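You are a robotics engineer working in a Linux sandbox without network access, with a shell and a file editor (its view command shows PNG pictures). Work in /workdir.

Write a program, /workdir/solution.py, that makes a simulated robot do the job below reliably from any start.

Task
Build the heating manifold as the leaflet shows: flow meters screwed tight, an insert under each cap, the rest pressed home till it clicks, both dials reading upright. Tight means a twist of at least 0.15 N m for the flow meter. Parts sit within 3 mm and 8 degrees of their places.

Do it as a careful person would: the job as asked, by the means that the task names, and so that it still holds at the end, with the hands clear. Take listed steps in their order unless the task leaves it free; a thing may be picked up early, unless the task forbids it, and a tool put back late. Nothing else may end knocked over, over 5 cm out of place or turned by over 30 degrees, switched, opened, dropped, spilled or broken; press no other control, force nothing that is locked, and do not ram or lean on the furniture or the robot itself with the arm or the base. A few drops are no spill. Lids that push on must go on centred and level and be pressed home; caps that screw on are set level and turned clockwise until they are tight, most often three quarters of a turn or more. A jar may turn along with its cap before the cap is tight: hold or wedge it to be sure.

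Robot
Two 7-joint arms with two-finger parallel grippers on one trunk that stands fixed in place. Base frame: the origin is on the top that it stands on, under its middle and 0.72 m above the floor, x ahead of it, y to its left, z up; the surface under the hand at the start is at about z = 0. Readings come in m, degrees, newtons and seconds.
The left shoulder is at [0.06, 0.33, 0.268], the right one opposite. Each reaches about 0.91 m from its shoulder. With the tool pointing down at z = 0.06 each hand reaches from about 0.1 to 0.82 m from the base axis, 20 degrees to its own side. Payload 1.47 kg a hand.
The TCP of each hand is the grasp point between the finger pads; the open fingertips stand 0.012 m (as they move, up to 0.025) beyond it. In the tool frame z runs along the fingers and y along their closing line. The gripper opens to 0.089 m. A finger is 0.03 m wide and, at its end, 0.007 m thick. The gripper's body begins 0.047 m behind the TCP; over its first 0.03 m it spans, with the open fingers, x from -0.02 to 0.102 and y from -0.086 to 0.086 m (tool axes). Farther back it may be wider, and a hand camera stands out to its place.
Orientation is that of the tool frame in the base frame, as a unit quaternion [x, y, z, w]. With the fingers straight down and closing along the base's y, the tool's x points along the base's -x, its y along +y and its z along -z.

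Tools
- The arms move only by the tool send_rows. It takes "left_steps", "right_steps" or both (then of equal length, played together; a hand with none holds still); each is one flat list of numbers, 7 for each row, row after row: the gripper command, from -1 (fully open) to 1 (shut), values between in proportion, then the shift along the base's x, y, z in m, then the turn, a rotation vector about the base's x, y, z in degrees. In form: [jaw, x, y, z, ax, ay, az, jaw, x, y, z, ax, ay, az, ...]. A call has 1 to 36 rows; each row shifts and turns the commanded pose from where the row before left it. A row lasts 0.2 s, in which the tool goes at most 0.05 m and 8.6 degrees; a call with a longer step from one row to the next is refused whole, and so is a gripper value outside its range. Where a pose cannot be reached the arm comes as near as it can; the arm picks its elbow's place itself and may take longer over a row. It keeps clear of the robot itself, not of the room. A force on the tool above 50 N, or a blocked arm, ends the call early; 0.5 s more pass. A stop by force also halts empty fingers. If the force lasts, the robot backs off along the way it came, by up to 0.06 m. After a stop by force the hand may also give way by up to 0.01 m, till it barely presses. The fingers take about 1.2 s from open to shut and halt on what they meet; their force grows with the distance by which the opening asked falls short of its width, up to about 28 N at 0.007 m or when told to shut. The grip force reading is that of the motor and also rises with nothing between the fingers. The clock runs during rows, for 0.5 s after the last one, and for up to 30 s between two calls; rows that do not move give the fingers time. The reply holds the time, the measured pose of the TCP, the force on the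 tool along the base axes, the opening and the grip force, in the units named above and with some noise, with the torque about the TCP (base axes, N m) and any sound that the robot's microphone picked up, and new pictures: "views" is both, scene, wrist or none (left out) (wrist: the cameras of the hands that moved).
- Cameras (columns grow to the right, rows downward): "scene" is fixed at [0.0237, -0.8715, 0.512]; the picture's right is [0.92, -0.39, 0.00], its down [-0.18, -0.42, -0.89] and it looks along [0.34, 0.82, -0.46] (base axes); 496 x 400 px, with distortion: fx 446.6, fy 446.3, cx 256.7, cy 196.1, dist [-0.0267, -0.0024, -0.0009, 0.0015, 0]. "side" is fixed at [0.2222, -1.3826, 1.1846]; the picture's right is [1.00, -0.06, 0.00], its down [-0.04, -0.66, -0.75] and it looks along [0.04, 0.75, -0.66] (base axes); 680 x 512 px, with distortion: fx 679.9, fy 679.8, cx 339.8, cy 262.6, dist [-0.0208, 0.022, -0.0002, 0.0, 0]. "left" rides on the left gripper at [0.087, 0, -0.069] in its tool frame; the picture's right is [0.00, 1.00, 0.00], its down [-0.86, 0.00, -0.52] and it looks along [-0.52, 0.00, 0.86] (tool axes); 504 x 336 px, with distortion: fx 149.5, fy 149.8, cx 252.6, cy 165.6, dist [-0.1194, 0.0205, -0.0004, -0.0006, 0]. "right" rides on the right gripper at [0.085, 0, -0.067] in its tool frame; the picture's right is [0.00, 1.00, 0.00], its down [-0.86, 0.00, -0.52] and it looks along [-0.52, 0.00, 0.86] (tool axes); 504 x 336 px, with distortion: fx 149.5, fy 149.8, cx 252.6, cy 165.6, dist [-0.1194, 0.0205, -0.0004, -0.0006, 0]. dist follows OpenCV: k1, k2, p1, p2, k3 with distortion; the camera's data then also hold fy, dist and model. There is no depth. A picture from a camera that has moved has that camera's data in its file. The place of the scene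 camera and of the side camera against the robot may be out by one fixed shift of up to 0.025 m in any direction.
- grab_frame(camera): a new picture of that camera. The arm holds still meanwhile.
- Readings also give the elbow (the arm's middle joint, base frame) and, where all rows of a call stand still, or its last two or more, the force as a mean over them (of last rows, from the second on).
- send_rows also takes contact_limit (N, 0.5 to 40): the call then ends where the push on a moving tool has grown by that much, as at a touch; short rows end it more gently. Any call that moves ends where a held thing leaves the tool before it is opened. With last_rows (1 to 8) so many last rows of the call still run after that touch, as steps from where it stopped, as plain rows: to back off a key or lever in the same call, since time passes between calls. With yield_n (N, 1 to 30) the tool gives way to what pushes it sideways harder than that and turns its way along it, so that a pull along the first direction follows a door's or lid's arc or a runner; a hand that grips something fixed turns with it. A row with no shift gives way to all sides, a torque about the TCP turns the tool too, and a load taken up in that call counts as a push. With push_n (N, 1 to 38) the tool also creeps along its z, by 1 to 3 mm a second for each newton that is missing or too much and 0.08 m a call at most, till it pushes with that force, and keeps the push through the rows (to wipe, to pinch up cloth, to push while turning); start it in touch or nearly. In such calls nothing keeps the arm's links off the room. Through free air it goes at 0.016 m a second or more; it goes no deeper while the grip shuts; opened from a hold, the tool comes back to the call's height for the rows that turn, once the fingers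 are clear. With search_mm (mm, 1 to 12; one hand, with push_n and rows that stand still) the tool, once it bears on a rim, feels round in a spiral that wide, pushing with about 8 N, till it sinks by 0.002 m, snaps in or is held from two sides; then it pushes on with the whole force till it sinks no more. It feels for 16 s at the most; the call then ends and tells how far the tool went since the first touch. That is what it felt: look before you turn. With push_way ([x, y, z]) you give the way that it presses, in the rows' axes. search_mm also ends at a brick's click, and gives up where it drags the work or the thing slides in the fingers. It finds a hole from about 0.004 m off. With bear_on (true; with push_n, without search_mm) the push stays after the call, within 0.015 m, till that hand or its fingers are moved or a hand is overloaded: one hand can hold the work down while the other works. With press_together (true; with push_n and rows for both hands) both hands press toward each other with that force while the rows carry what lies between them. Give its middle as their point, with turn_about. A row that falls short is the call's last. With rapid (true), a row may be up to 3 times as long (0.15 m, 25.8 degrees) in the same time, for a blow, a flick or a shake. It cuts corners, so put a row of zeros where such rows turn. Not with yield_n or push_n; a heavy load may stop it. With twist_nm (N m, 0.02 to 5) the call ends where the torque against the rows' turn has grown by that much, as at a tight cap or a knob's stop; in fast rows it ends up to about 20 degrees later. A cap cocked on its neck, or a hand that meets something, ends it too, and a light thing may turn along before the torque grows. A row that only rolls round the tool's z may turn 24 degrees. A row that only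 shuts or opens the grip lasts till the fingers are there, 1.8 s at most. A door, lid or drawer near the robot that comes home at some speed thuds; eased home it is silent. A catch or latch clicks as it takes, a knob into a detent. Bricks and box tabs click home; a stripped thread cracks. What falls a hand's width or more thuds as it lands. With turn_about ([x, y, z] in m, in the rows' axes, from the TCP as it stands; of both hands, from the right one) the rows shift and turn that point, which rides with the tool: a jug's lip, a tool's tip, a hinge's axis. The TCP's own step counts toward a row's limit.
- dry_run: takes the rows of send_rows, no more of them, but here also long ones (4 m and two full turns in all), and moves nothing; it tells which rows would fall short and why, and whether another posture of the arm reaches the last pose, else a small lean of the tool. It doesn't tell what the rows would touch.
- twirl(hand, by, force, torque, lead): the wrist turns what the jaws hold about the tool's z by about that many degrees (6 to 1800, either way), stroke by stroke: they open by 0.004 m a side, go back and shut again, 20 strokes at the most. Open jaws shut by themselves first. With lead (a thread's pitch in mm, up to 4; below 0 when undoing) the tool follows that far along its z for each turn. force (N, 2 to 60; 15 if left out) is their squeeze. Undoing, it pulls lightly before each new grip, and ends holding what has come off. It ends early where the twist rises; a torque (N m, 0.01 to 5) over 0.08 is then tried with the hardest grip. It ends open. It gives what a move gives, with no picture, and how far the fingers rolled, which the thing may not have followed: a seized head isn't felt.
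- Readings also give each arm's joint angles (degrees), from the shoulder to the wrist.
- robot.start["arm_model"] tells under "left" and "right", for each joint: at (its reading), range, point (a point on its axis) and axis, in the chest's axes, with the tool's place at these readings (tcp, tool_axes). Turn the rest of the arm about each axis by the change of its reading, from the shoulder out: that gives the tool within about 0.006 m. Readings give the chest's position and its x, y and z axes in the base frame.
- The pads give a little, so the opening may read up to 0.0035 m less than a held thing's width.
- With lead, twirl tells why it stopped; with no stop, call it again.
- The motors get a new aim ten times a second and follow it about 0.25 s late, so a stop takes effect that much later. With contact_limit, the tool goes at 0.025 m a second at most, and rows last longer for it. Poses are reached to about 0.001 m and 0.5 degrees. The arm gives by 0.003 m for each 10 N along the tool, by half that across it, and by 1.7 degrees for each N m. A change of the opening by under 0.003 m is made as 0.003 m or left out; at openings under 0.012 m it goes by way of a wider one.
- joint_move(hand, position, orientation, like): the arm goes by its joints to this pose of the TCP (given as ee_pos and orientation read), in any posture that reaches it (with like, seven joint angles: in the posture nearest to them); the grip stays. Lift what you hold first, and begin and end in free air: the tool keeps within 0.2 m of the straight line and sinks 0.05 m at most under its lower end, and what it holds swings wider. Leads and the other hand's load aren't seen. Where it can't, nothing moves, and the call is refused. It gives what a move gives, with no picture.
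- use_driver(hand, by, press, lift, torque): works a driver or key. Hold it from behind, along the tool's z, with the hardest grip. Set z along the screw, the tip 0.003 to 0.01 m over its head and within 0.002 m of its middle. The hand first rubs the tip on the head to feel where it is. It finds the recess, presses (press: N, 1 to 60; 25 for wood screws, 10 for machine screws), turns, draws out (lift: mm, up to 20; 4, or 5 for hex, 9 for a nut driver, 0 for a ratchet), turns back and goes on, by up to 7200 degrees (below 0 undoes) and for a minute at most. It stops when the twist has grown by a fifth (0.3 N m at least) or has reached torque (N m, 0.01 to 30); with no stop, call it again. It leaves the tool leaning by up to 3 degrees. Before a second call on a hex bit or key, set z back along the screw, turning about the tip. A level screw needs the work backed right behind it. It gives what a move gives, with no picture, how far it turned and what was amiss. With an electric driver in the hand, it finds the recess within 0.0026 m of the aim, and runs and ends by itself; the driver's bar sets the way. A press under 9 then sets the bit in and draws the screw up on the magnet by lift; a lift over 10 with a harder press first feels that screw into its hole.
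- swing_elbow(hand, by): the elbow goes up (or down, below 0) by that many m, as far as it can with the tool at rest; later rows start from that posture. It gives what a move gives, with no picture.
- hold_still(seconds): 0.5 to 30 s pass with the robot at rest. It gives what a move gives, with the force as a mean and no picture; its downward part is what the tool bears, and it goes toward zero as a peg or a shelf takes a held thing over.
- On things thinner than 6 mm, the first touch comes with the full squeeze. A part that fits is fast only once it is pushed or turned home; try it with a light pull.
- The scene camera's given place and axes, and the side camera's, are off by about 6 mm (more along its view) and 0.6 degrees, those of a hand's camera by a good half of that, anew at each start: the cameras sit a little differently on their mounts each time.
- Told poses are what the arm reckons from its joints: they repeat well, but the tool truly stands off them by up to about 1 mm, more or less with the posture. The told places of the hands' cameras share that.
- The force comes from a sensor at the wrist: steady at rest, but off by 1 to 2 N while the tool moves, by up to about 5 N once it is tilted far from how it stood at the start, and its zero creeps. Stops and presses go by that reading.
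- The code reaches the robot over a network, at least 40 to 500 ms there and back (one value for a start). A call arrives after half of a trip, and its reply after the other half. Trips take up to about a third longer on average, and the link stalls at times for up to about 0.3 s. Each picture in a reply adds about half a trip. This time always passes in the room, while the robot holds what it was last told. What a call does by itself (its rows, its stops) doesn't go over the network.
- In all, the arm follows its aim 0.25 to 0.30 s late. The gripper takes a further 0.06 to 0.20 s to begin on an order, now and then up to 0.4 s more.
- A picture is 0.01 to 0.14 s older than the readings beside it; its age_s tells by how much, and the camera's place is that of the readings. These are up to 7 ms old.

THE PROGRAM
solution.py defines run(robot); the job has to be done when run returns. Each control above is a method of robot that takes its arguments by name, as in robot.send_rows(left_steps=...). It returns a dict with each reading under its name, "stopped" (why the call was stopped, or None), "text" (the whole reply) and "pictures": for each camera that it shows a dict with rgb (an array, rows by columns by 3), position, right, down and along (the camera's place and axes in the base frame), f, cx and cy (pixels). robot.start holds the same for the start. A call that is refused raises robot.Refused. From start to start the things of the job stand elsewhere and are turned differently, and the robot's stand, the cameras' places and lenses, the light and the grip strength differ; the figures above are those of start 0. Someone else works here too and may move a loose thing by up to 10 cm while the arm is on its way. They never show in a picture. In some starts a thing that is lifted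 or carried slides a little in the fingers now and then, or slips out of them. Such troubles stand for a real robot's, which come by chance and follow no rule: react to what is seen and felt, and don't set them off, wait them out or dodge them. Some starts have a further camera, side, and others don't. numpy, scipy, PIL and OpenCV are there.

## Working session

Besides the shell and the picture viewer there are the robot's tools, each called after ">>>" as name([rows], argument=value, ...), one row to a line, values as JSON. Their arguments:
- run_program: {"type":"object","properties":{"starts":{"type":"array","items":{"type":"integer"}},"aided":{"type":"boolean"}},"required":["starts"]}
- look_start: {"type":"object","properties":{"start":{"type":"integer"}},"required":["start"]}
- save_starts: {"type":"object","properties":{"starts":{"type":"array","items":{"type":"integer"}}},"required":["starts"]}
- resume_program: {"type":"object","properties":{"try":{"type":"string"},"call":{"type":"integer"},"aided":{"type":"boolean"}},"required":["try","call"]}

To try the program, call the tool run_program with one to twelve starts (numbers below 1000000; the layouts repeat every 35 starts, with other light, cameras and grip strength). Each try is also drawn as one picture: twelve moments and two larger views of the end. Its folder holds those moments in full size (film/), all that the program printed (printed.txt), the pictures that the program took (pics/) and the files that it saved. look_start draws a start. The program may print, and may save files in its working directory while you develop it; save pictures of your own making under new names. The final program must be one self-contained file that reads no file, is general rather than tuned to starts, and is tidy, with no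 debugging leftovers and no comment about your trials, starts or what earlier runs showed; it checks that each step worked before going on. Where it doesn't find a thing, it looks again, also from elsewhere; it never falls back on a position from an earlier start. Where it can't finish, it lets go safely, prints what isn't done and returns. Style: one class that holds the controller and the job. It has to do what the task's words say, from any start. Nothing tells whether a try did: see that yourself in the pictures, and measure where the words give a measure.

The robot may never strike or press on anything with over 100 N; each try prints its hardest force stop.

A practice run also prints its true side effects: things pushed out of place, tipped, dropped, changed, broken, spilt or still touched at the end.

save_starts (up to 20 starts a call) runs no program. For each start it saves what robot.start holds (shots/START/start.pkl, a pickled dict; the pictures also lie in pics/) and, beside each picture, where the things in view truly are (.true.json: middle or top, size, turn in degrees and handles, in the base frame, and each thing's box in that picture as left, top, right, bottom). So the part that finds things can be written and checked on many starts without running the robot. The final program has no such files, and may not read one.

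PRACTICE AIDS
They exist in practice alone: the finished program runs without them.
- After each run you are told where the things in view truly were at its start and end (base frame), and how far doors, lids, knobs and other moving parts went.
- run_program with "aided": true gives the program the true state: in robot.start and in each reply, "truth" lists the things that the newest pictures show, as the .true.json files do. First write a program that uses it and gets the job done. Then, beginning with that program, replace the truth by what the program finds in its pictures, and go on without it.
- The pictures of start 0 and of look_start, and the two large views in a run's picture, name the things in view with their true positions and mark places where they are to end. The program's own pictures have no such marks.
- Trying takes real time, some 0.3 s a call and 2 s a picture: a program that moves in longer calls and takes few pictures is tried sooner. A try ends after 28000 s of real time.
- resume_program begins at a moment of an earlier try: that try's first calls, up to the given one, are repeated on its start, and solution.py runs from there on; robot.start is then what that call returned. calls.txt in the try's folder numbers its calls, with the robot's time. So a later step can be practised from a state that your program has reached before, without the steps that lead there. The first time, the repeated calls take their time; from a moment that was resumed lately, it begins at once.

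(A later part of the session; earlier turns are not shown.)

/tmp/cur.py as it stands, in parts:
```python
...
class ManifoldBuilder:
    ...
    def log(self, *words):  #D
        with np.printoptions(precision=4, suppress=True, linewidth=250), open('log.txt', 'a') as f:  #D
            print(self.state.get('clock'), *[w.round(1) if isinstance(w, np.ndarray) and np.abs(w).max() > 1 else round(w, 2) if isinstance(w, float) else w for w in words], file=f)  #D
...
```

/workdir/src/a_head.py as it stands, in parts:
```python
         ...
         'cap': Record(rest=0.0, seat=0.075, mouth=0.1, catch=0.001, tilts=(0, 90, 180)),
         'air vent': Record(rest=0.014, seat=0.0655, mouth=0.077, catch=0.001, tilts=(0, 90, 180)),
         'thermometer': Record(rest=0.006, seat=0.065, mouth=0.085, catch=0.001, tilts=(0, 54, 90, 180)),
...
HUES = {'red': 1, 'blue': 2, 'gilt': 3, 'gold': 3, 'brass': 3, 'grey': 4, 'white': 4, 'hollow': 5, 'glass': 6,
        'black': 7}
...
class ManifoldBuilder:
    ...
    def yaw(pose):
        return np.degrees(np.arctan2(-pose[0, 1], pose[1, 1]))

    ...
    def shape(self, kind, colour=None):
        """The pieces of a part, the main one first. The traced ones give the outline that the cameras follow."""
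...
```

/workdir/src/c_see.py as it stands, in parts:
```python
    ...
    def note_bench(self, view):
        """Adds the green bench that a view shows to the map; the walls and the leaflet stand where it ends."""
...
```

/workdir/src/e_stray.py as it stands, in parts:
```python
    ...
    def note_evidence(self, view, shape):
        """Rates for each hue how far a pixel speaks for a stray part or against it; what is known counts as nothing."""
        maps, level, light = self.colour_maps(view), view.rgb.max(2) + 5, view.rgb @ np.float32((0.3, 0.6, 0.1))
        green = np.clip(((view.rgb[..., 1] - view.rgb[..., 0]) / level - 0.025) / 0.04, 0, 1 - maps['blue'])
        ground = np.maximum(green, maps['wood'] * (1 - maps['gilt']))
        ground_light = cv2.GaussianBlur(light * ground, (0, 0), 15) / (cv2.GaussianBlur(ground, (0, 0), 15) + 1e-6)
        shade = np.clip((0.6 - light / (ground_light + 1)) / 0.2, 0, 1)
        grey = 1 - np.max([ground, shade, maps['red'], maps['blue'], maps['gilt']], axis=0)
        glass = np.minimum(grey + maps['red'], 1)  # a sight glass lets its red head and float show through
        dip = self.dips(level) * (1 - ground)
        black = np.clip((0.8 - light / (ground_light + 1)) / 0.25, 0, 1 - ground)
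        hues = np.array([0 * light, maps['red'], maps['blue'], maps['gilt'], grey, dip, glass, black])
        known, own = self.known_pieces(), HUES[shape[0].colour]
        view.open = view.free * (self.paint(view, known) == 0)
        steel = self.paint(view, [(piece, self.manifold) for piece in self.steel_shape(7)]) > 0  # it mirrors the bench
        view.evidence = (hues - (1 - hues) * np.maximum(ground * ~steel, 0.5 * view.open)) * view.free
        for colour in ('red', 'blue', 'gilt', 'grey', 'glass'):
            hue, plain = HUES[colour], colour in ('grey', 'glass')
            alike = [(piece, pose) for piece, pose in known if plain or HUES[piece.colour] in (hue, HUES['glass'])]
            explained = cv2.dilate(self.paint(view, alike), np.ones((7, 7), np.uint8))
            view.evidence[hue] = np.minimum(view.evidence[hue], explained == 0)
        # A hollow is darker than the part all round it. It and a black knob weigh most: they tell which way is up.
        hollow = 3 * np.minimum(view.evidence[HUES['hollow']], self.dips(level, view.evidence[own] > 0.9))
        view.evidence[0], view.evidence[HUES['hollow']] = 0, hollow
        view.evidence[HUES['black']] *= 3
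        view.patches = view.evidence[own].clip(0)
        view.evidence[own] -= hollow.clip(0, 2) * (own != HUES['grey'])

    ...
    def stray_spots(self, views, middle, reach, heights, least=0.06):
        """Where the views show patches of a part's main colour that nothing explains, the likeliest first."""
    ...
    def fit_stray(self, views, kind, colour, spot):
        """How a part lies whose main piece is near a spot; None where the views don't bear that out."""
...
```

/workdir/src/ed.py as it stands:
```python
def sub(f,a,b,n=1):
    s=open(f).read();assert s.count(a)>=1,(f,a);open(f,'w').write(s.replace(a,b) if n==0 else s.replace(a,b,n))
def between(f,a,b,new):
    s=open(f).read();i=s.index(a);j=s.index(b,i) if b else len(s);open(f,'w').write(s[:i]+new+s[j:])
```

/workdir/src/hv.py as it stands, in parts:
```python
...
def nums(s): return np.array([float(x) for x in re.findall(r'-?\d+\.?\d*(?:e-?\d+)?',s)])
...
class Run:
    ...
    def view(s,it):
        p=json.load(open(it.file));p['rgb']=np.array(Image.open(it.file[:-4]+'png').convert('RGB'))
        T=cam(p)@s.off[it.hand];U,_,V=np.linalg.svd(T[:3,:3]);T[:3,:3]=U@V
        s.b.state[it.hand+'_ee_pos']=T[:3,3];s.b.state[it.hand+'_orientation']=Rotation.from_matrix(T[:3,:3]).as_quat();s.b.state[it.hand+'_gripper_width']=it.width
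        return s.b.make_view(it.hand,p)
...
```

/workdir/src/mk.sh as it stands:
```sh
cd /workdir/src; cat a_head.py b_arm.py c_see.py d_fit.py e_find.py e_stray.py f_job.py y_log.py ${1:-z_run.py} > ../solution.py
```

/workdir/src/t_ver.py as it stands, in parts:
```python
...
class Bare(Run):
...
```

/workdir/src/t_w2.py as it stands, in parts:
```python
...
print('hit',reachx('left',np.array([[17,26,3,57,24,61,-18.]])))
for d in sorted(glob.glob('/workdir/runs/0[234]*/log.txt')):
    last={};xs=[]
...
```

View /workdir/w/o.png

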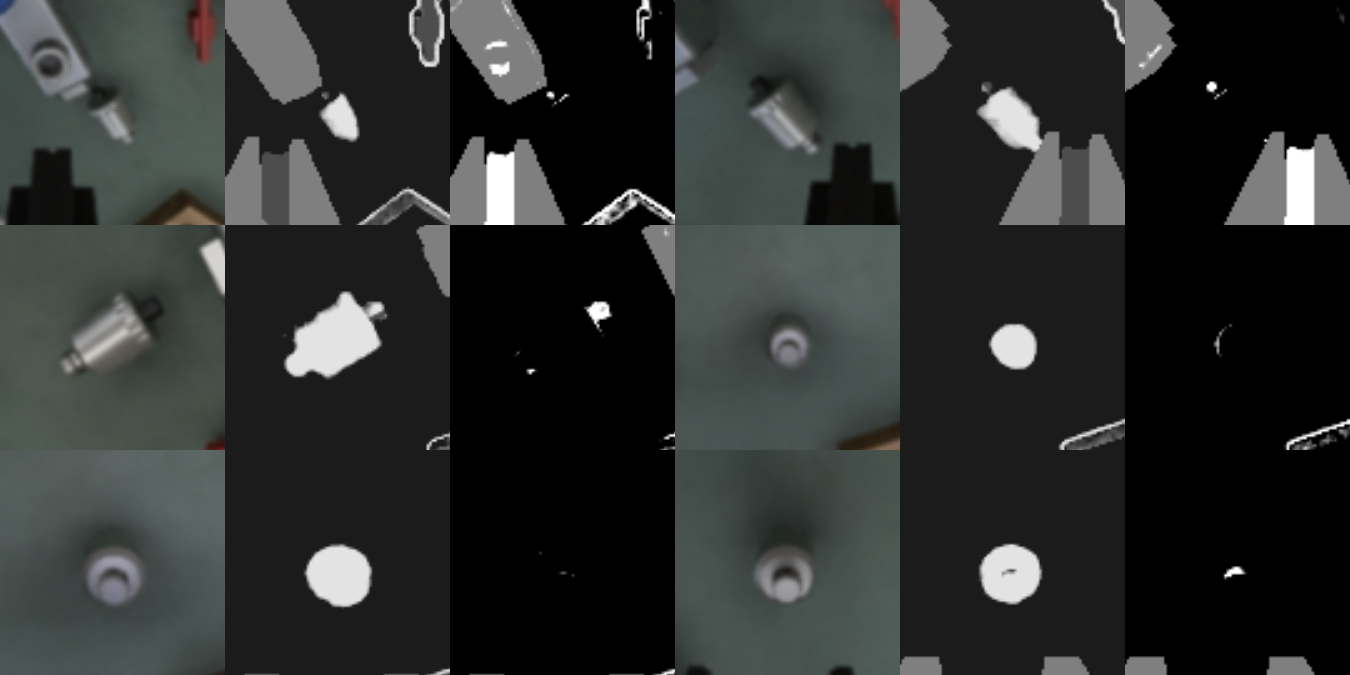

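```bash
cd /workdir/src; grep -n "TINT\[" [a-f]_*.py; cat > t_vents.py <<'E'
from t_ver import *
for f in sorted(glob.glob('/workdir/runs/0[234]*/log.txt')):
    ev=[l for l in open(f) if 'truth FOUND air vent' in l]
    d=f[:-8]
    if not ev or not os.path.isdir(d+'/pics'): continue
    try: r=Bare(d);R=Run(d.split('/')[-1])
    except Exception as e: print(d,'skip',repr(e)[:50]);continue
    b=r.b;b.log=lambda *w:None;b.active='right'
    for a,c in zip(r.items,R.items): a.width=c.width;a.clock=c.clock
    for it in r.items[:8]: b.note_bench(r.view(it))
    for job in b.jobs: job.seat=b.manifold@job.seat
    sh=b.shape('air vent');out=[]
    for l in ev[:4]:
        t=float(l.split()[0]);s=[m for m in R.lines if m.startswith(l.split()[0]+' stray')]
        if not s: continue
        c=nums(s[-1].split('vent')[1])[:3];n=sum(' JOB air' in m and float(m.split()[0])<t for m in R.lines)
        b.parts=[Record(kind=j.kind,colour=j.colour,shape=b.shape(j.kind,j.colour),pose=j.seat,fitted=True,astray=False,tilt=0,failures=[]) for j in b.jobs[:11+min(n,2)]]
        V=[r.view(it) for it in [i for i in r.items if getattr(i,'clock',1e9)<=t][-3:]]
        for v in V: b.note_evidence(v,sh)
        for m in b.stray_spots(V,c,0.03,np.arange(0.01,0.11,0.008)):
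            p=b.fit_stray(V,'air vent',None,m);pl,odd,fits,share=b.info
            out.append(f"true {l.split()[-1]}/{l.split()[-3]} fit {p and round(p.tilt)}/{p and round((b.yaw(p.pose)+90)%360-180)} sh {share:.2f}(was {s[-1].split()[-1]}) 2nd {fits[-2][0]/fits[-1][0]:.2f}");break
    print(d.split('/')[-1],*out,sep='\n   ',flush=True)
E
timeout 560 python t_vents.py
```

```text
d_fit.py:69:            value = rgb @ TINT[colour] - 1.5 * (colour == 'grey') * np.ptp(rgb, axis=2)
e_find.py:8:        hue = {colour: view.rgb @ np.float32(TINT[colour]) / level for colour in ('red', 'blue', 'gilt')}
021_start1
   true 90/-126.0 fit 90/56 sh 0.64(was 0.61) 2nd 0.56
   true 0/155.0 fit 0/-119 sh 0.46(was 0.6) 2nd 0.79
021_start17
   true 90/64.0 fit 90/-116 sh 0.67(was 0.73) 2nd 0.62
   true 0/-59.0 fit 0/-161 sh 0.54(was 0.72) 2nd 0.55
021_start18
   true 90/-143.0 fit 90/-141 sh 0.62(was 0.55) 2nd 0.60
   true 0/62.0 fit 180/-45 sh 0.47(was 0.7) 2nd 0.95
021_start4
   true 90/178.0 fit 90/-180 sh 0.43(was 0.41) 2nd 0.68
   true 0/166.0 fit 0/118 sh 0.54(was 0.69) 2nd 0.61
021_start8
   true 0/-79.0 fit None/None sh 0.11(was 0.8) 2nd 0.44
040_start22
   true 90/-146.0 fit 90/35 sh 0.55(was 0.52) 2nd 0.12
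   true 90/-146.0 fit 90/36 sh 0.65(was 0.65) 2nd 0.55
   true 90/-146.0 fit 90/33 sh 0.67(was 0.61) 2nd 0.30
   true 90/-146.0 fit 90/35 sh 0.74(was 0.72) 2nd 0.58
040_start28
   true 90/31.0 fit 90/-150 sh 0.72(was 0.69) 2nd 0.47
   true 0/-145.0 fit 0/141 sh 0.36(was 0.49) 2nd 0.49
   true 0/-109.0 fit 180/-14 sh 0.63(was 0.55) 2nd 0.87
040_start3
   true 90/-4.0 fit 90/-3 sh 0.80(was 0.65) 2nd 0.56
   true 90/-63.0 fit 90/-65 sh 0.80(was 0.75) 2nd 0.54
   true 0/-3.0 fit 0/-120 sh 0.67(was 0.76) 2nd 0.65
041_start28
   true 90/85.0 fit 90/86 sh 0.54(was 0.49) 2nd 0.65
   true 0/86.0 fit 0/171 sh 0.50(was 0.7) 2nd 0.90
041_start5
   true 90/3.0 fit 90/3 sh 0.43(was 0.36) 2nd 0.63
   true 90/-11.0 fit 90/-8 sh 0.51(was 0.46) 2nd 0.54
   true 0/169.0 fit 0/-168 sh 0.58(was 0.74) 2nd 0.65
```

```bash
cd /workdir/src; python - <<'E'
from ed import sub,between
sub('e_stray.py',"""        view.evidence[HUES['black']] *= 3
""","""        view.evidence[HUES['black']] = np.maximum(3 * view.evidence[HUES['black']], hollow)
""")
E
sh mk.sh; python t_5.py; timeout 560 python t_vents.py
```

```text
stray air vent [ 0.2651 -0.2279  0.014 ] [92.7244 90.    ] 796 [ 0.2651 -0.2279  0.014 ] [92.7244 90.    ] 796 0.43521732622729326
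93 ((np.float64(773.6262225803983), np.float64(1831.3)), np.float64(-0.001), np.float64(-0.001))
273 ((np.float64(674.8528914171836), np.float64(1859.9)), np.float64(-0.001), np.float64(-0.001))
stray air vent [ 0.3802 -0.3117  0.0255] [366.3117 180.    ] 701 [ 0.3802 -0.3117  0.0255] [366.3117 180.    ] 701 0.4193625201023301
021_start1
   true 90/-126.0 fit 90/54 sh 0.64(was 0.61) 2nd 0.56
   true 0/155.0 fit 0/-120 sh 0.61(was 0.6) 2nd 0.60
021_start17
   true 90/64.0 fit 90/-116 sh 0.67(was 0.73) 2nd 0.61
   true 0/-59.0 fit 0/149 sh 0.63(was 0.72) 2nd 0.46
021_start18
   true 90/-143.0 fit 90/-141 sh 0.63(was 0.55) 2nd 0.60
   true 0/62.0 fit 0/141 sh 0.71(was 0.7) 2nd 0.63
021_start4
   true 90/178.0 fit 90/-180 sh 0.43(was 0.41) 2nd 0.68
   true 0/166.0 fit 0/135 sh 0.69(was 0.69) 2nd 0.48
021_start8
   true 0/-79.0 fit None/None sh 0.25(was 0.8) 2nd 0.41
040_start22
   true 90/-146.0 fit 90/35 sh 0.55(was 0.52) 2nd 0.12
   true 90/-146.0 fit 90/36 sh 0.65(was 0.65) 2nd 0.55
   true 90/-146.0 fit 90/36 sh 0.67(was 0.61) 2nd 0.30
   true 90/-146.0 fit 90/34 sh 0.74(was 0.72) 2nd 0.58
040_start28
   true 90/31.0 fit 90/-150 sh 0.74(was 0.69) 2nd 0.47
   true 0/-145.0 fit 0/140 sh 0.48(was 0.49) 2nd 0.37
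   true 0/-109.0 fit 180/-14 sh 0.63(was 0.55) 2nd 0.87
040_start3
   true 90/-4.0 fit 90/-1 sh 0.79(was 0.65) 2nd 0.56
   true 90/-63.0 fit 90/-65 sh 0.80(was 0.75) 2nd 0.54
   true 0/-3.0 fit 0/-125 sh 0.77(was 0.76) 2nd 0.57
041_start28
   true 90/85.0 fit 90/86 sh 0.54(was 0.49) 2nd 0.64
   true 0/86.0 fit 0/-94 sh 0.70(was 0.7) 2nd 0.64
041_start5
   true 90/3.0 fit 90/4 sh 0.42(was 0.36) 2nd 0.63
   true 90/-11.0 fit 90/-8 sh 0.50(was 0.46) 2nd 0.55
   true 0/169.0 fit 0/-105 sh 0.75(was 0.74) 2nd 0.50
```

```bash
cd /workdir/src; L=../runs/041_start28/log.txt; awk '$1>1097 && $1<1160' $L | grep -v " view " | cut -c1-175 | head -64
```

```text
1098.3     joint_move r [ 0.2582 -0.0368  0.1458] [ 57 -16   0 148  -1  48 -48] 1.0 F [0.3, 0.6, -0.9] w 0.0288 {'stops so far': 1}
1098.3 SLIP air vent None [ 0.2582 -0.0368  0.1458]
1099.8     send_rows r [ 0.2586 -0.037   0.1457] [ 56 -16   0 148  -1  48 -48]  F [0.3, 0.6, -0.1] w 0.0347 {'stops so far': 1}
1102.4     hold_still r [ 0.2586 -0.037   0.1457] [ 56 -16   0 148  -1  48 -48]  F [0.3, 0.6, -0.2] w 0.0347 {'stops so far': 1}
1103.9     send_rows r [ 0.2587 -0.0362  0.1477] [ 56 -16   0 148  -1  48 -48]  F [0.1, 0.2, 1.5] w 0.0 {'stopped': 'the held thing left the tool', 'stops so far': 1}
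1103.9 LOST air vent
1103.9 TRUTH [('air vent', [0.388, -0.038, 0.094], 0), ('air vent', [0.258, -0.038, 0.095], 0)]
1105.1     joint_move r [ 0.2591 -0.0561  0.1998] [ 53 -24   0 145   0  59 -36] 1.0 F [0.4, 0.5, -0.2] w 0.0 {'stops so far': 1}
1105.1 truth FOUND air vent err [-0.3 -0.8 -1. ] yaw -90.0 -26.0 tilt 0
1105.1 plan right air vent [ 0.2577 -0.0388  0.0655] (0.029, -90, 0, 0) 22 [ 55.8 -18.4   0.  146.    0.4  52.3 -34.5]
1107.4     send_rows r [ 0.2589 -0.0559  0.1995] [ 53 -24   0 145   0  59 -37]  F [0.3, 0.5, -0.3] w 0.0412 {'stops so far': 1}
1108.3     joint_move r [ 0.2573 -0.0391  0.1695] [ 54 -18   2 146   1  53 -35] 2.0 F [0.2, 0.6, 0.3] w 0.0412 {'stops so far': 1}
1108.3 truth hover air vent err [-0.3 -1.4 -1. ] yaw -90.0 -26.0 tilt 0
1112.2     send_rows r [ 0.2585 -0.039   0.1146] [ 54 -12   2 150   1  42 -35]  F [0.4, 0.4, 0.0] w 0.0412 {'stops so far': 1}
1113.0     send_rows r [ 0.2573 -0.0393  0.1142] [ 54 -12   2 151   0  41 -35]  F [0.2, 0.5, -0.1] w 0.0412 {'stops so far': 1}
1113.0 low [-1.   0.4 -0. ] 0.92 72 0.0
1113.0 truth low air vent err [ 0.2 -2.5 -1. ] yaw -90.0 -26.0 tilt 0
1114.5     send_rows r [ 0.2574 -0.0393  0.1144] [ 54 -12   2 151   0  41 -35]  F [0.4, 0.7, 0.1] w 0.0288 {'stops so far': 1}
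1116.3     send_rows r [ 0.2568 -0.0581  0.1571] [ 53 -21   2 150   0  50 -36]  F [0.3, 0.5, -0.7] w 0.0288 {'stops so far': 1}
1116.3 place air vent [ 0.2581 -0.0377  0.0655] 3 [ 56.1 -15.9   0.  148.2   0.7  47.2 -34.5]
1117.3     joint_move r [ 0.2579 -0.0368  0.1463] [ 53 -16   3 148   1  48 -35] 3.0 F [0.4, 0.4, -0.5] w 0.0288 {'stops so far': 1}
1117.3 truth held air vent err [ -0.8 -18.5  15.9] yaw -89.8 -27.0 tilt 9
1117.3 hold 0 [-0.  -2.9  0. ] 0.06
1119.1     send_rows r [ 0.2575 -0.0369  0.1311] [ 53 -14   3 149   1  44 -35]  F [0.2, 0.3, 0.6] w 0.0288 {'stops so far': 1}
1120.2     send_rows r [ 0.2578 -0.0373  0.1308] [ 53 -14   3 149   1  45 -35]  F [-0.2, 0.6, 0.2] w 0.0288 {'stopped': "the force on the tool changed by as much as was asked;
1137.6     send_rows10s r [ 0.2544 -0.037   0.1281] [ 52 -15   4 150   1  43 -34]  F [0.7, 0.8, 8.3] w 0.0283 {' since the first touch': [-0.0037, -0.0005, -0.0022], 'stops so
1137.6 NOT SEATED [-3.4  0.  13.7]
1137.6 truth stuck air vent err [ -0.1 -17.5  13.7] yaw -91.0 -31.0 tilt 2
1138.7     send_rows r [ 0.2532 -0.0386  0.1413] [ 52 -16   4 149   2  47 -34]  F [0.1, 0.4, -1.2] w 0.0283 {'stops so far': 1}
1138.7 place air vent [ 0.2581 -0.0377  0.0655] 17 [  55.8  -15.9    0.   148.3    0.4   47.3 -109.5]
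1141.2     joint_move r [ 0.2571 -0.038   0.1458] [  55  -16    1  148    1   48 -110] 1.0 F [0.3, 0.5, -1.1] w 0.0283 {'stops so far': 1}
1141.2 truth held air vent err [15.8 -4.8 14.4] yaw -15.2 45.0 tilt 2
1141.2 hold 0 [-3.2 -2.9  0. ] 0.27
1142.7     send_rows r [ 0.2578 -0.0371  0.1309] [  55  -14    1  149    1   45 -110]  F [-1.2, 1.6, -1.0] w 0.0283 {'stops so far': 1}
1143.5     send_rows r [ 0.2574 -0.0384  0.1308] [  55  -14    1  149    1   45 -110]  F [0.2, 0.6, -1.5] w 0.0283 {'stops so far': 1}
1144.8     send_rows r [ 0.2575 -0.0381  0.1287] [  55  -14    1  150    1   44 -110]  F [-0.1, 0.3, 0.0] w 0.0283 {'stopped': "the force on the tool changed by as much as was
```

```bash
cd /workdir/src; L=../runs/041_start28/log.txt; awk '$1>1462' $L | grep -v " view " | cut -c1-175 | head -70
```

```text
1463.8     send_rows l [0.3933 0.5901 0.0361] [ -72   28    6  133   74   66 -159]  F [-0.7, -1.0, 0.6] w 0.0559 {'stopped': "the force on the tool changed by as much as was a
1463.8 seated [ 0.4  0.2 -3.8]
1465.0     send_rows l [0.3933 0.5901 0.036 ] [ -72   28    6  133   74   66 -159]  F [-0.2, -1.0, 0.3] w 0.066 {'stops so far': 1}
1466.2     send_rows l [0.3936 0.5897 0.0906] [ -72   18    6  136   73   69 -152]  F [0.0, -0.6, 0.3] w 0.066 {'stops so far': 1}
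1466.2 fitted None
1466.2 truth fitted red handle err [ 13.1 270.2 -64.8] yaw -119.9 -90.0 tilt 0
1468.6     joint_move l [0.3974 0.6075 0.2001] [ -39   -4   -1  127    0   58 -129] 1.0 F [0.2, -0.4, -0.7] w 0.066 {'stops so far': 1}
1468.6 patch [0.3954 0.5875 0.02  ] 0.56
1470.2     joint_move l [0.3944 0.6079 0.1246] [ -38    2   -1  133    0   45 -130] 1.0 F [0.1, -0.1, -0.3] w 0.066 {'stops so far': 1}
1473.0     joint_move l [0.3752 0.5879 0.1248] [-37  -3  -2 139   0  44 -39] 2.0 F [0.1, -0.2, -0.4] w 0.066 {'stops so far': 1}
1473.0 stray handle [0.3955 0.5897 0.0135] [331.3   0. ] 1113 [0.3955 0.5897 0.0135] [331.3   0. ] 1113 0.87
1473.0 truth FOUND red handle err [  7.5 274.7 -71. ] yaw -118.7 -90.0 tilt 0
1473.0 plan left handle [0.3955 0.5897 0.    ] (0.016, -119, 15, 0) 114 [-37.5  -0.9  -0.  149.7 -21.6  18.7  43.5]
1476.7     send_rows l [0.3753 0.5881 0.1248] [-37  -3  -2 139   0  44 -39]  F [0.1, -0.3, -0.5] w 0.0281 {'stops so far': 1}
1479.2     joint_move l [0.3926 0.5857 0.0867] [-38  -1   1 150 -18  19  41] 3.0 F [-0.1, -0.3, -0.2] w 0.0281 {'stops so far': 1}
1479.2 truth hover red handle err [  7.5 273.6 -71. ] yaw -119.8 -90.0 tilt 0
1483.0     send_rows l [0.3926 0.5842 0.031 ] [-36   9  -4 150 -35   8  54]  F [-0.2, -0.5, -0.8] w 0.0281 {'stops so far': 1}
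1483.0 low [1.3 0.1 0.4] 0.89 74 -29.83
1483.0 truth low red handle err [  8.3 274.8 -71. ] yaw -119.8 -90.0 tilt 0
1484.6     send_rows l [0.3926 0.5842 0.031 ] [-36   9  -4 150 -35   8  54]  F [0.0, -0.3, -0.6] w 0.0161 {'stops so far': 1}
1486.2     send_rows l [0.3934 0.5838 0.0728] [-38   1   0 150 -23  16  44]  F [-0.6, -0.1, -0.8] w 0.0161 {'stops so far': 1}
1486.2 place handle [0.2581 0.3148 0.071 ] 26 [ 28.7 -49.9  -8.3 171.7 -22.4  66.1 124.5]
1488.6     joint_move l [0.258  0.3091 0.1329] [ 26 -50  -5 172 -20  66 123] 3.0 F [0.3, 0.1, -0.5] w 0.0161 {'stops so far': 1}
1488.6 truth held red handle err [-130.     0.1   30.9] yaw -89.9 -90.0 tilt 0
1488.6 hold 0 [-0.0796  0.8291  0.2752] 0.64
1488.6 hold -20 [-0.2 -3.   4.3] 0.7
1488.6 hold 20 [ 0.   2.9 -9.9] 0.65
1488.6 hold -40 [-0.3  2.3  2.2] 0.55
1488.6 hold 40 [ 0.1  4.9 -4.6] 0.59
1488.6 hold -60 [-0.3 -3.   8.9] 0.61
1488.6 hold 60 [-0.2  1.2 -0.3] 0.17
1488.6 place handle [0.2581 0.3148 0.071 ] 29 [ 35.1 -36.   -0.  166.3 -27.2  71.3 139.5]
1489.9     joint_move l [0.2576 0.3034 0.1339] [ 33 -37   2 166 -25  71 138] 2.0 F [-0.1, 0.1, -0.8] w 0.0161 {'stops so far': 1}
1489.9 truth held red handle err [-130.3    0.1   31.2] yaw -90.2 -90.0 tilt 0
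1489.9 hold 0 [0.  1.  6.2] 0.77
1489.9 hold -20 [0.  2.1 4.8] 0.67
1489.9 hold 20 [ -0.    1.5 -10. ] 0.81
1489.9 place handle [0.2581 0.3148 0.071 ] 405 [ 26.7 -45.5  -0.  170.  -21.1  66.9 127.5]
1491.1     joint_move l [0.2574 0.3067 0.1352] [ 28 -46  -1 170 -21  67 127] 1.0 F [-0.2, 0.3, -0.6] w 0.0161 {'stops so far': 1}
1491.1 truth held red handle err [-130.7    0.2   30.9] yaw -90.1 -90.0 tilt 0
1491.1 hold 0 [ 0.   2.8 -4.3] 0.74
1491.1 hold -20 [-0.1 -0.   3. ] 0.77
1491.1 hold 20 [  0.1   5.9 -15.3] 0.74
1491.1 hold -40 [-0.1  0.1  4.1] 0.82
1491.1 PUT DOWN handle
1491.1 LET GO handle
1493.4     send_rows l [0.2578 0.3066 0.107 ] [ 26 -41  -1 173 -22  60 129]  F [0.0, 0.1, 0.1] w 0.0161 {'stopped': "the force on the tool changed by as much as was asked; the
1494.4     send_rows l [0.2577 0.3066 0.1069] [ 26 -41  -1 173 -22  60 129]  F [-0.2, -0.1, -0.2] w 0.0276 {'stops so far': 1}
1496.3     send_rows l [0.2582 0.3065 0.1355] [ 27 -46   0 170 -20  67 127]  F [-0.3, -0.3, -0.7] w 0.0276 {'stops so far': 1}
1497.6     joint_move l [0.3353 0.2762 0.1998] [ 11 -37   0 154   0  63 131] 1.0 F [0.0, -0.1, -0.4] w 0.0276 {'stops so far': 1}
1497.6 patch [0.2433 0.3102 0.02  ] 0.58
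1502.5     joint_move l [0.2459 0.33   0.6286] [  0 -20   0  59   0 140   0] 1.0 F [-1.0, 0.5, -0.2] w 0.0276 {'stops so far': 1}
1505.0     joint_move r [ 0.3448 -0.1263  0.5486] [ 33  -8   1  70   1 118 -40] 2.0 F [-0.2, 1.0, -0.2] w 0.0 {'stops so far': 1}
1507.0     joint_move r [0.2633 0.2553 0.1703] [ 69  32   2  83  -1  65 -78] 2.0 F [-0.4, 0.7, -0.1] w 0.0 {'stops so far': 1}
1510.5     joint_move r [0.2563 0.258  0.1698] [  61   33   14   82   -8   66 -163] 4.0 F [-0.3, 0.8, -0.3] w 0.0 {'stops so far': 1}
1510.5 stray handle [0.2577 0.3138 0.0855] [179.6   0. ] 1308 [0.2586 0.3143 0.0876] [-2.2 41.7] 1396 2.29
1510.5 truth FOUND red handle err [-130.3   -1.2    1. ] yaw 89.6 -90.0 tilt 0
1510.5 plan right handle [0.2577 0.3138 0.072 ] (0.016, -90, 0, 0) 44 [ 73.2  46.2   0.   61.8  -0.4  72.  -16.5]
1514.3     send_rows r [0.2564 0.258  0.1697] [  61   33   14   82   -8   66 -163]  F [-0.3, 0.7, -0.4] w 0.0281 {'stops so far': 1}
1518.1     joint_move r [0.2579 0.3136 0.1554] [ 74  46  -1  62   1  72 -17] 1.0 F [-0.1, 0.7, -0.2] w 0.0281 {'stops so far': 1}
1518.1 truth hover red handle err [-130.    -1.5    1. ] yaw 89.2 -90.0 tilt 0
1521.6     send_rows r [0.2582 0.3135 0.1005] [ 73  48  -1  67   1  65 -17]  F [-0.3, 0.5, -0.1] w 0.0281 {'stops so far': 1}
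1521.6 low [0.344  0.3955 0.001 ] 0.71 72 179.26
1521.6 truth low red handle err [-129.6   -1.1    1. ] yaw 89.3 -90.0 tilt 0
1523.1     send_rows r [0.2581 0.3134 0.1005] [ 73  48  -1  67   1  65 -17]  F [-0.1, 0.5, -0.2] w 0.0161 {'stops so far': 1}
1524.7     send_rows r [0.2578 0.3137 0.1429] [ 73  46  -1  63   0  70 -17]  F [-0.3, 0.6, -0.4] w 0.0161 {'stops so far': 1}
1524.7 place handle [0.2581 0.3148 0.071 ] 10 [ 74.3  47.7  -2.3  63.3   1.8  69.2 162. ]
1529.1     joint_move r [0.2578 0.3151 0.1303] [ 76  48  -5  63   4  69 161] 2.0 F [-0.3, 1.0, -0.3] w 0.0161 {'stops so far': 1}
1529.1 truth held red handle err [-130.2   -0.2   30.8] yaw -89.7 -90.0 tilt 0
1529.1 hold 0 [-1.  -0.8 -1.2] 0.82
```

```bash
cd /workdir/src; ls; wc -l *.py | tail -50; grep -n "def way_out" -A45 f_job.py
```

```text
a_head.py
b_arm.py
blue.pkl
c_see.py
cal.pkl
d_fit.py
dev.py
dr.py
e_find.py
e_stray.py
ed.py
f_job.py
fake.py
fin.sh
hv.py
lg.sh
lint.py
log.txt
mk.sh
mkset.py
rs.py
sm.sh
t1.py
t2.py
t3.py
t4.py
t5.py
t6.py
t7.py
t8.py
t_106.py
t_127.py
t_127b.py
t_127c.py
t_127d.py
t_127e.py
t_127f.py
t_127g.py
t_22.py
t_28.py
t_34.py
t_5.py
t_arm.py
t_blue.py
t_cal.py
t_cal2.py
t_cal3.py
t_col.py
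t_dbg.py
t_det.py
t_dial.py
t_dr.py
t_edge.py
t_err.py
t_ev.py
t_ev2.py
t_fa.py
t_fit.py
t_fp.py
t_gone.py
t_head.py
t_hold.py
t_hold2.py
t_hold3.py
t_hull.py
t_ins.py
t_leg.py
t_leg2.py
t_low.py
t_mk.py
t_near.py
t_nr.py
t_off.py
t_out.py
t_ov.py
t_pat.py
t_pic.py
t_plan.py
t_pr.py
t_raw.py
t_res.py
t_scene.py
t_self.py
t_show.py
t_st.py
t_sv.py
t_syn.py
t_vents.py
t_ver.py
t_ver2.py
t_ver3.py
t_w2.py
t_wall.py
t_way.py
t_wd.py
t_yaw.py
y_log.py
z_drop.py
z_edge.py
z_flip.py
z_hull.py
z_letgo.py
z_res.py
z_run.py
z_seat.py
z_slip.py
z_survey.py
z_test.py
z_turn.py
     9 t_head.py
     8 t_hold.py
    17 t_hold2.py
    16 t_hold3.py
    16 t_hull.py
    14 t_ins.py
    19 t_leg.py
    12 t_leg2.py
    10 t_low.py
     8 t_mk.py
    16 t_near.py
    28 t_nr.py
    18 t_off.py
    16 t_out.py
     9 t_ov.py
    10 t_pat.py
     8 t_pic.py
    26 t_plan.py
    12 t_pr.py
     7 t_raw.py
    25 t_res.py
    35 t_scene.py
    26 t_self.py
    11 t_show.py
    31 t_st.py
    27 t_sv.py
    46 t_syn.py
    23 t_vents.py
    33 t_ver.py
     8 t_ver2.py
    14 t_ver3.py
    16 t_w2.py
    12 t_wall.py
    14 t_way.py
     9 t_wd.py
    14 t_yaw.py
    20 y_log.py
    36 z_drop.py
    21 z_edge.py
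    28 z_flip.py
    12 z_hull.py
     9 z_letgo.py
    13 z_res.py
     4 z_run.py
    16 z_seat.py
    20 z_slip.py
    28 z_survey.py
    14 z_test.py
     9 z_turn.py
  3453 total
194:    def way_out(self, hand, part):
195-        """The sideways shift after which a gripped part rises clear of the manifold."""
196-        columns = np.array(self.columns(self.steel_shape(), self.manifold))
197-        outline = self.apply(part.pose, np.concatenate([piece.points for piece in part.shape])) + 0.009 * UP
198-        room, tool = self.room(hand, part), self.moved_balls(self.tool(hand), self.tool_balls(self.opening(hand)))
199-        best, least = np.zeros(3), min(self.gaps(room, tool).min(), 0.002) - 0.0005
200-        for distance in np.arange(0.002, 0.03, 0.002):
201-            gap = self.column_gaps(columns, outline + best).min()
202-            if gap > (0.002 if KINDS[part.kind].rest else 0.007):
203-                break
204-            for shift in distance * self.turn(2, ALL_ROUND)[:, :, 0]:
205-                wider = self.column_gaps(columns, outline + shift).min()
206-                if wider > gap and self.gaps(room, tool + (*shift[:2], 0.002, 0)).min() > least:
207-                    best, gap = shift, wider
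208-        return best
209-
210-    # ---------------------------------------------------------------- the job
211-
212-    def locate(self, overviews):
213-        """Takes close views of the manifold that these views show; tells whether the cameras calibrate on it."""
214-        for view in overviews:
215-            self.note_bench(view)
216-        self.manifold, views = self.spot_manifold(overviews), []
217-        if self.manifold is None:
218-            return False
219-        for hand in MIRROR:
220-            self.take_over(hand)
221-            own = []
222-            for y, height in ((-0.22, 0.2), (-0.05, 0.135), (0.05, 0.15), (0.22, 0.2)):
223-                own += filter(None, [self.look_at(hand, self.apply(self.manifold, (0, y, 0)), height, own[-2:])])
224-            views += own
225-        for view in views:
226-            self.note_bench(view)
227-        if not views or self.calibrate(views) < 0.6:
228-            self.manifold, self.mount = None, {hand: np.zeros(6) for hand in MIRROR}
229-            return False
230-        for view in views:
231-            self.notice(view)
232-        return True
233-
234-    def survey(self):
235-        """Finds the manifold, from other places too if the first pictures don't show it."""
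236-        for hand in MIRROR:
237-            self.set_jaws(hand, FULL_OPENING)
238-        overviews = [self.first_views[hand] for hand in MIRROR]
239-        for y in (0.15, -0.15, 0.35, -0.35):
```

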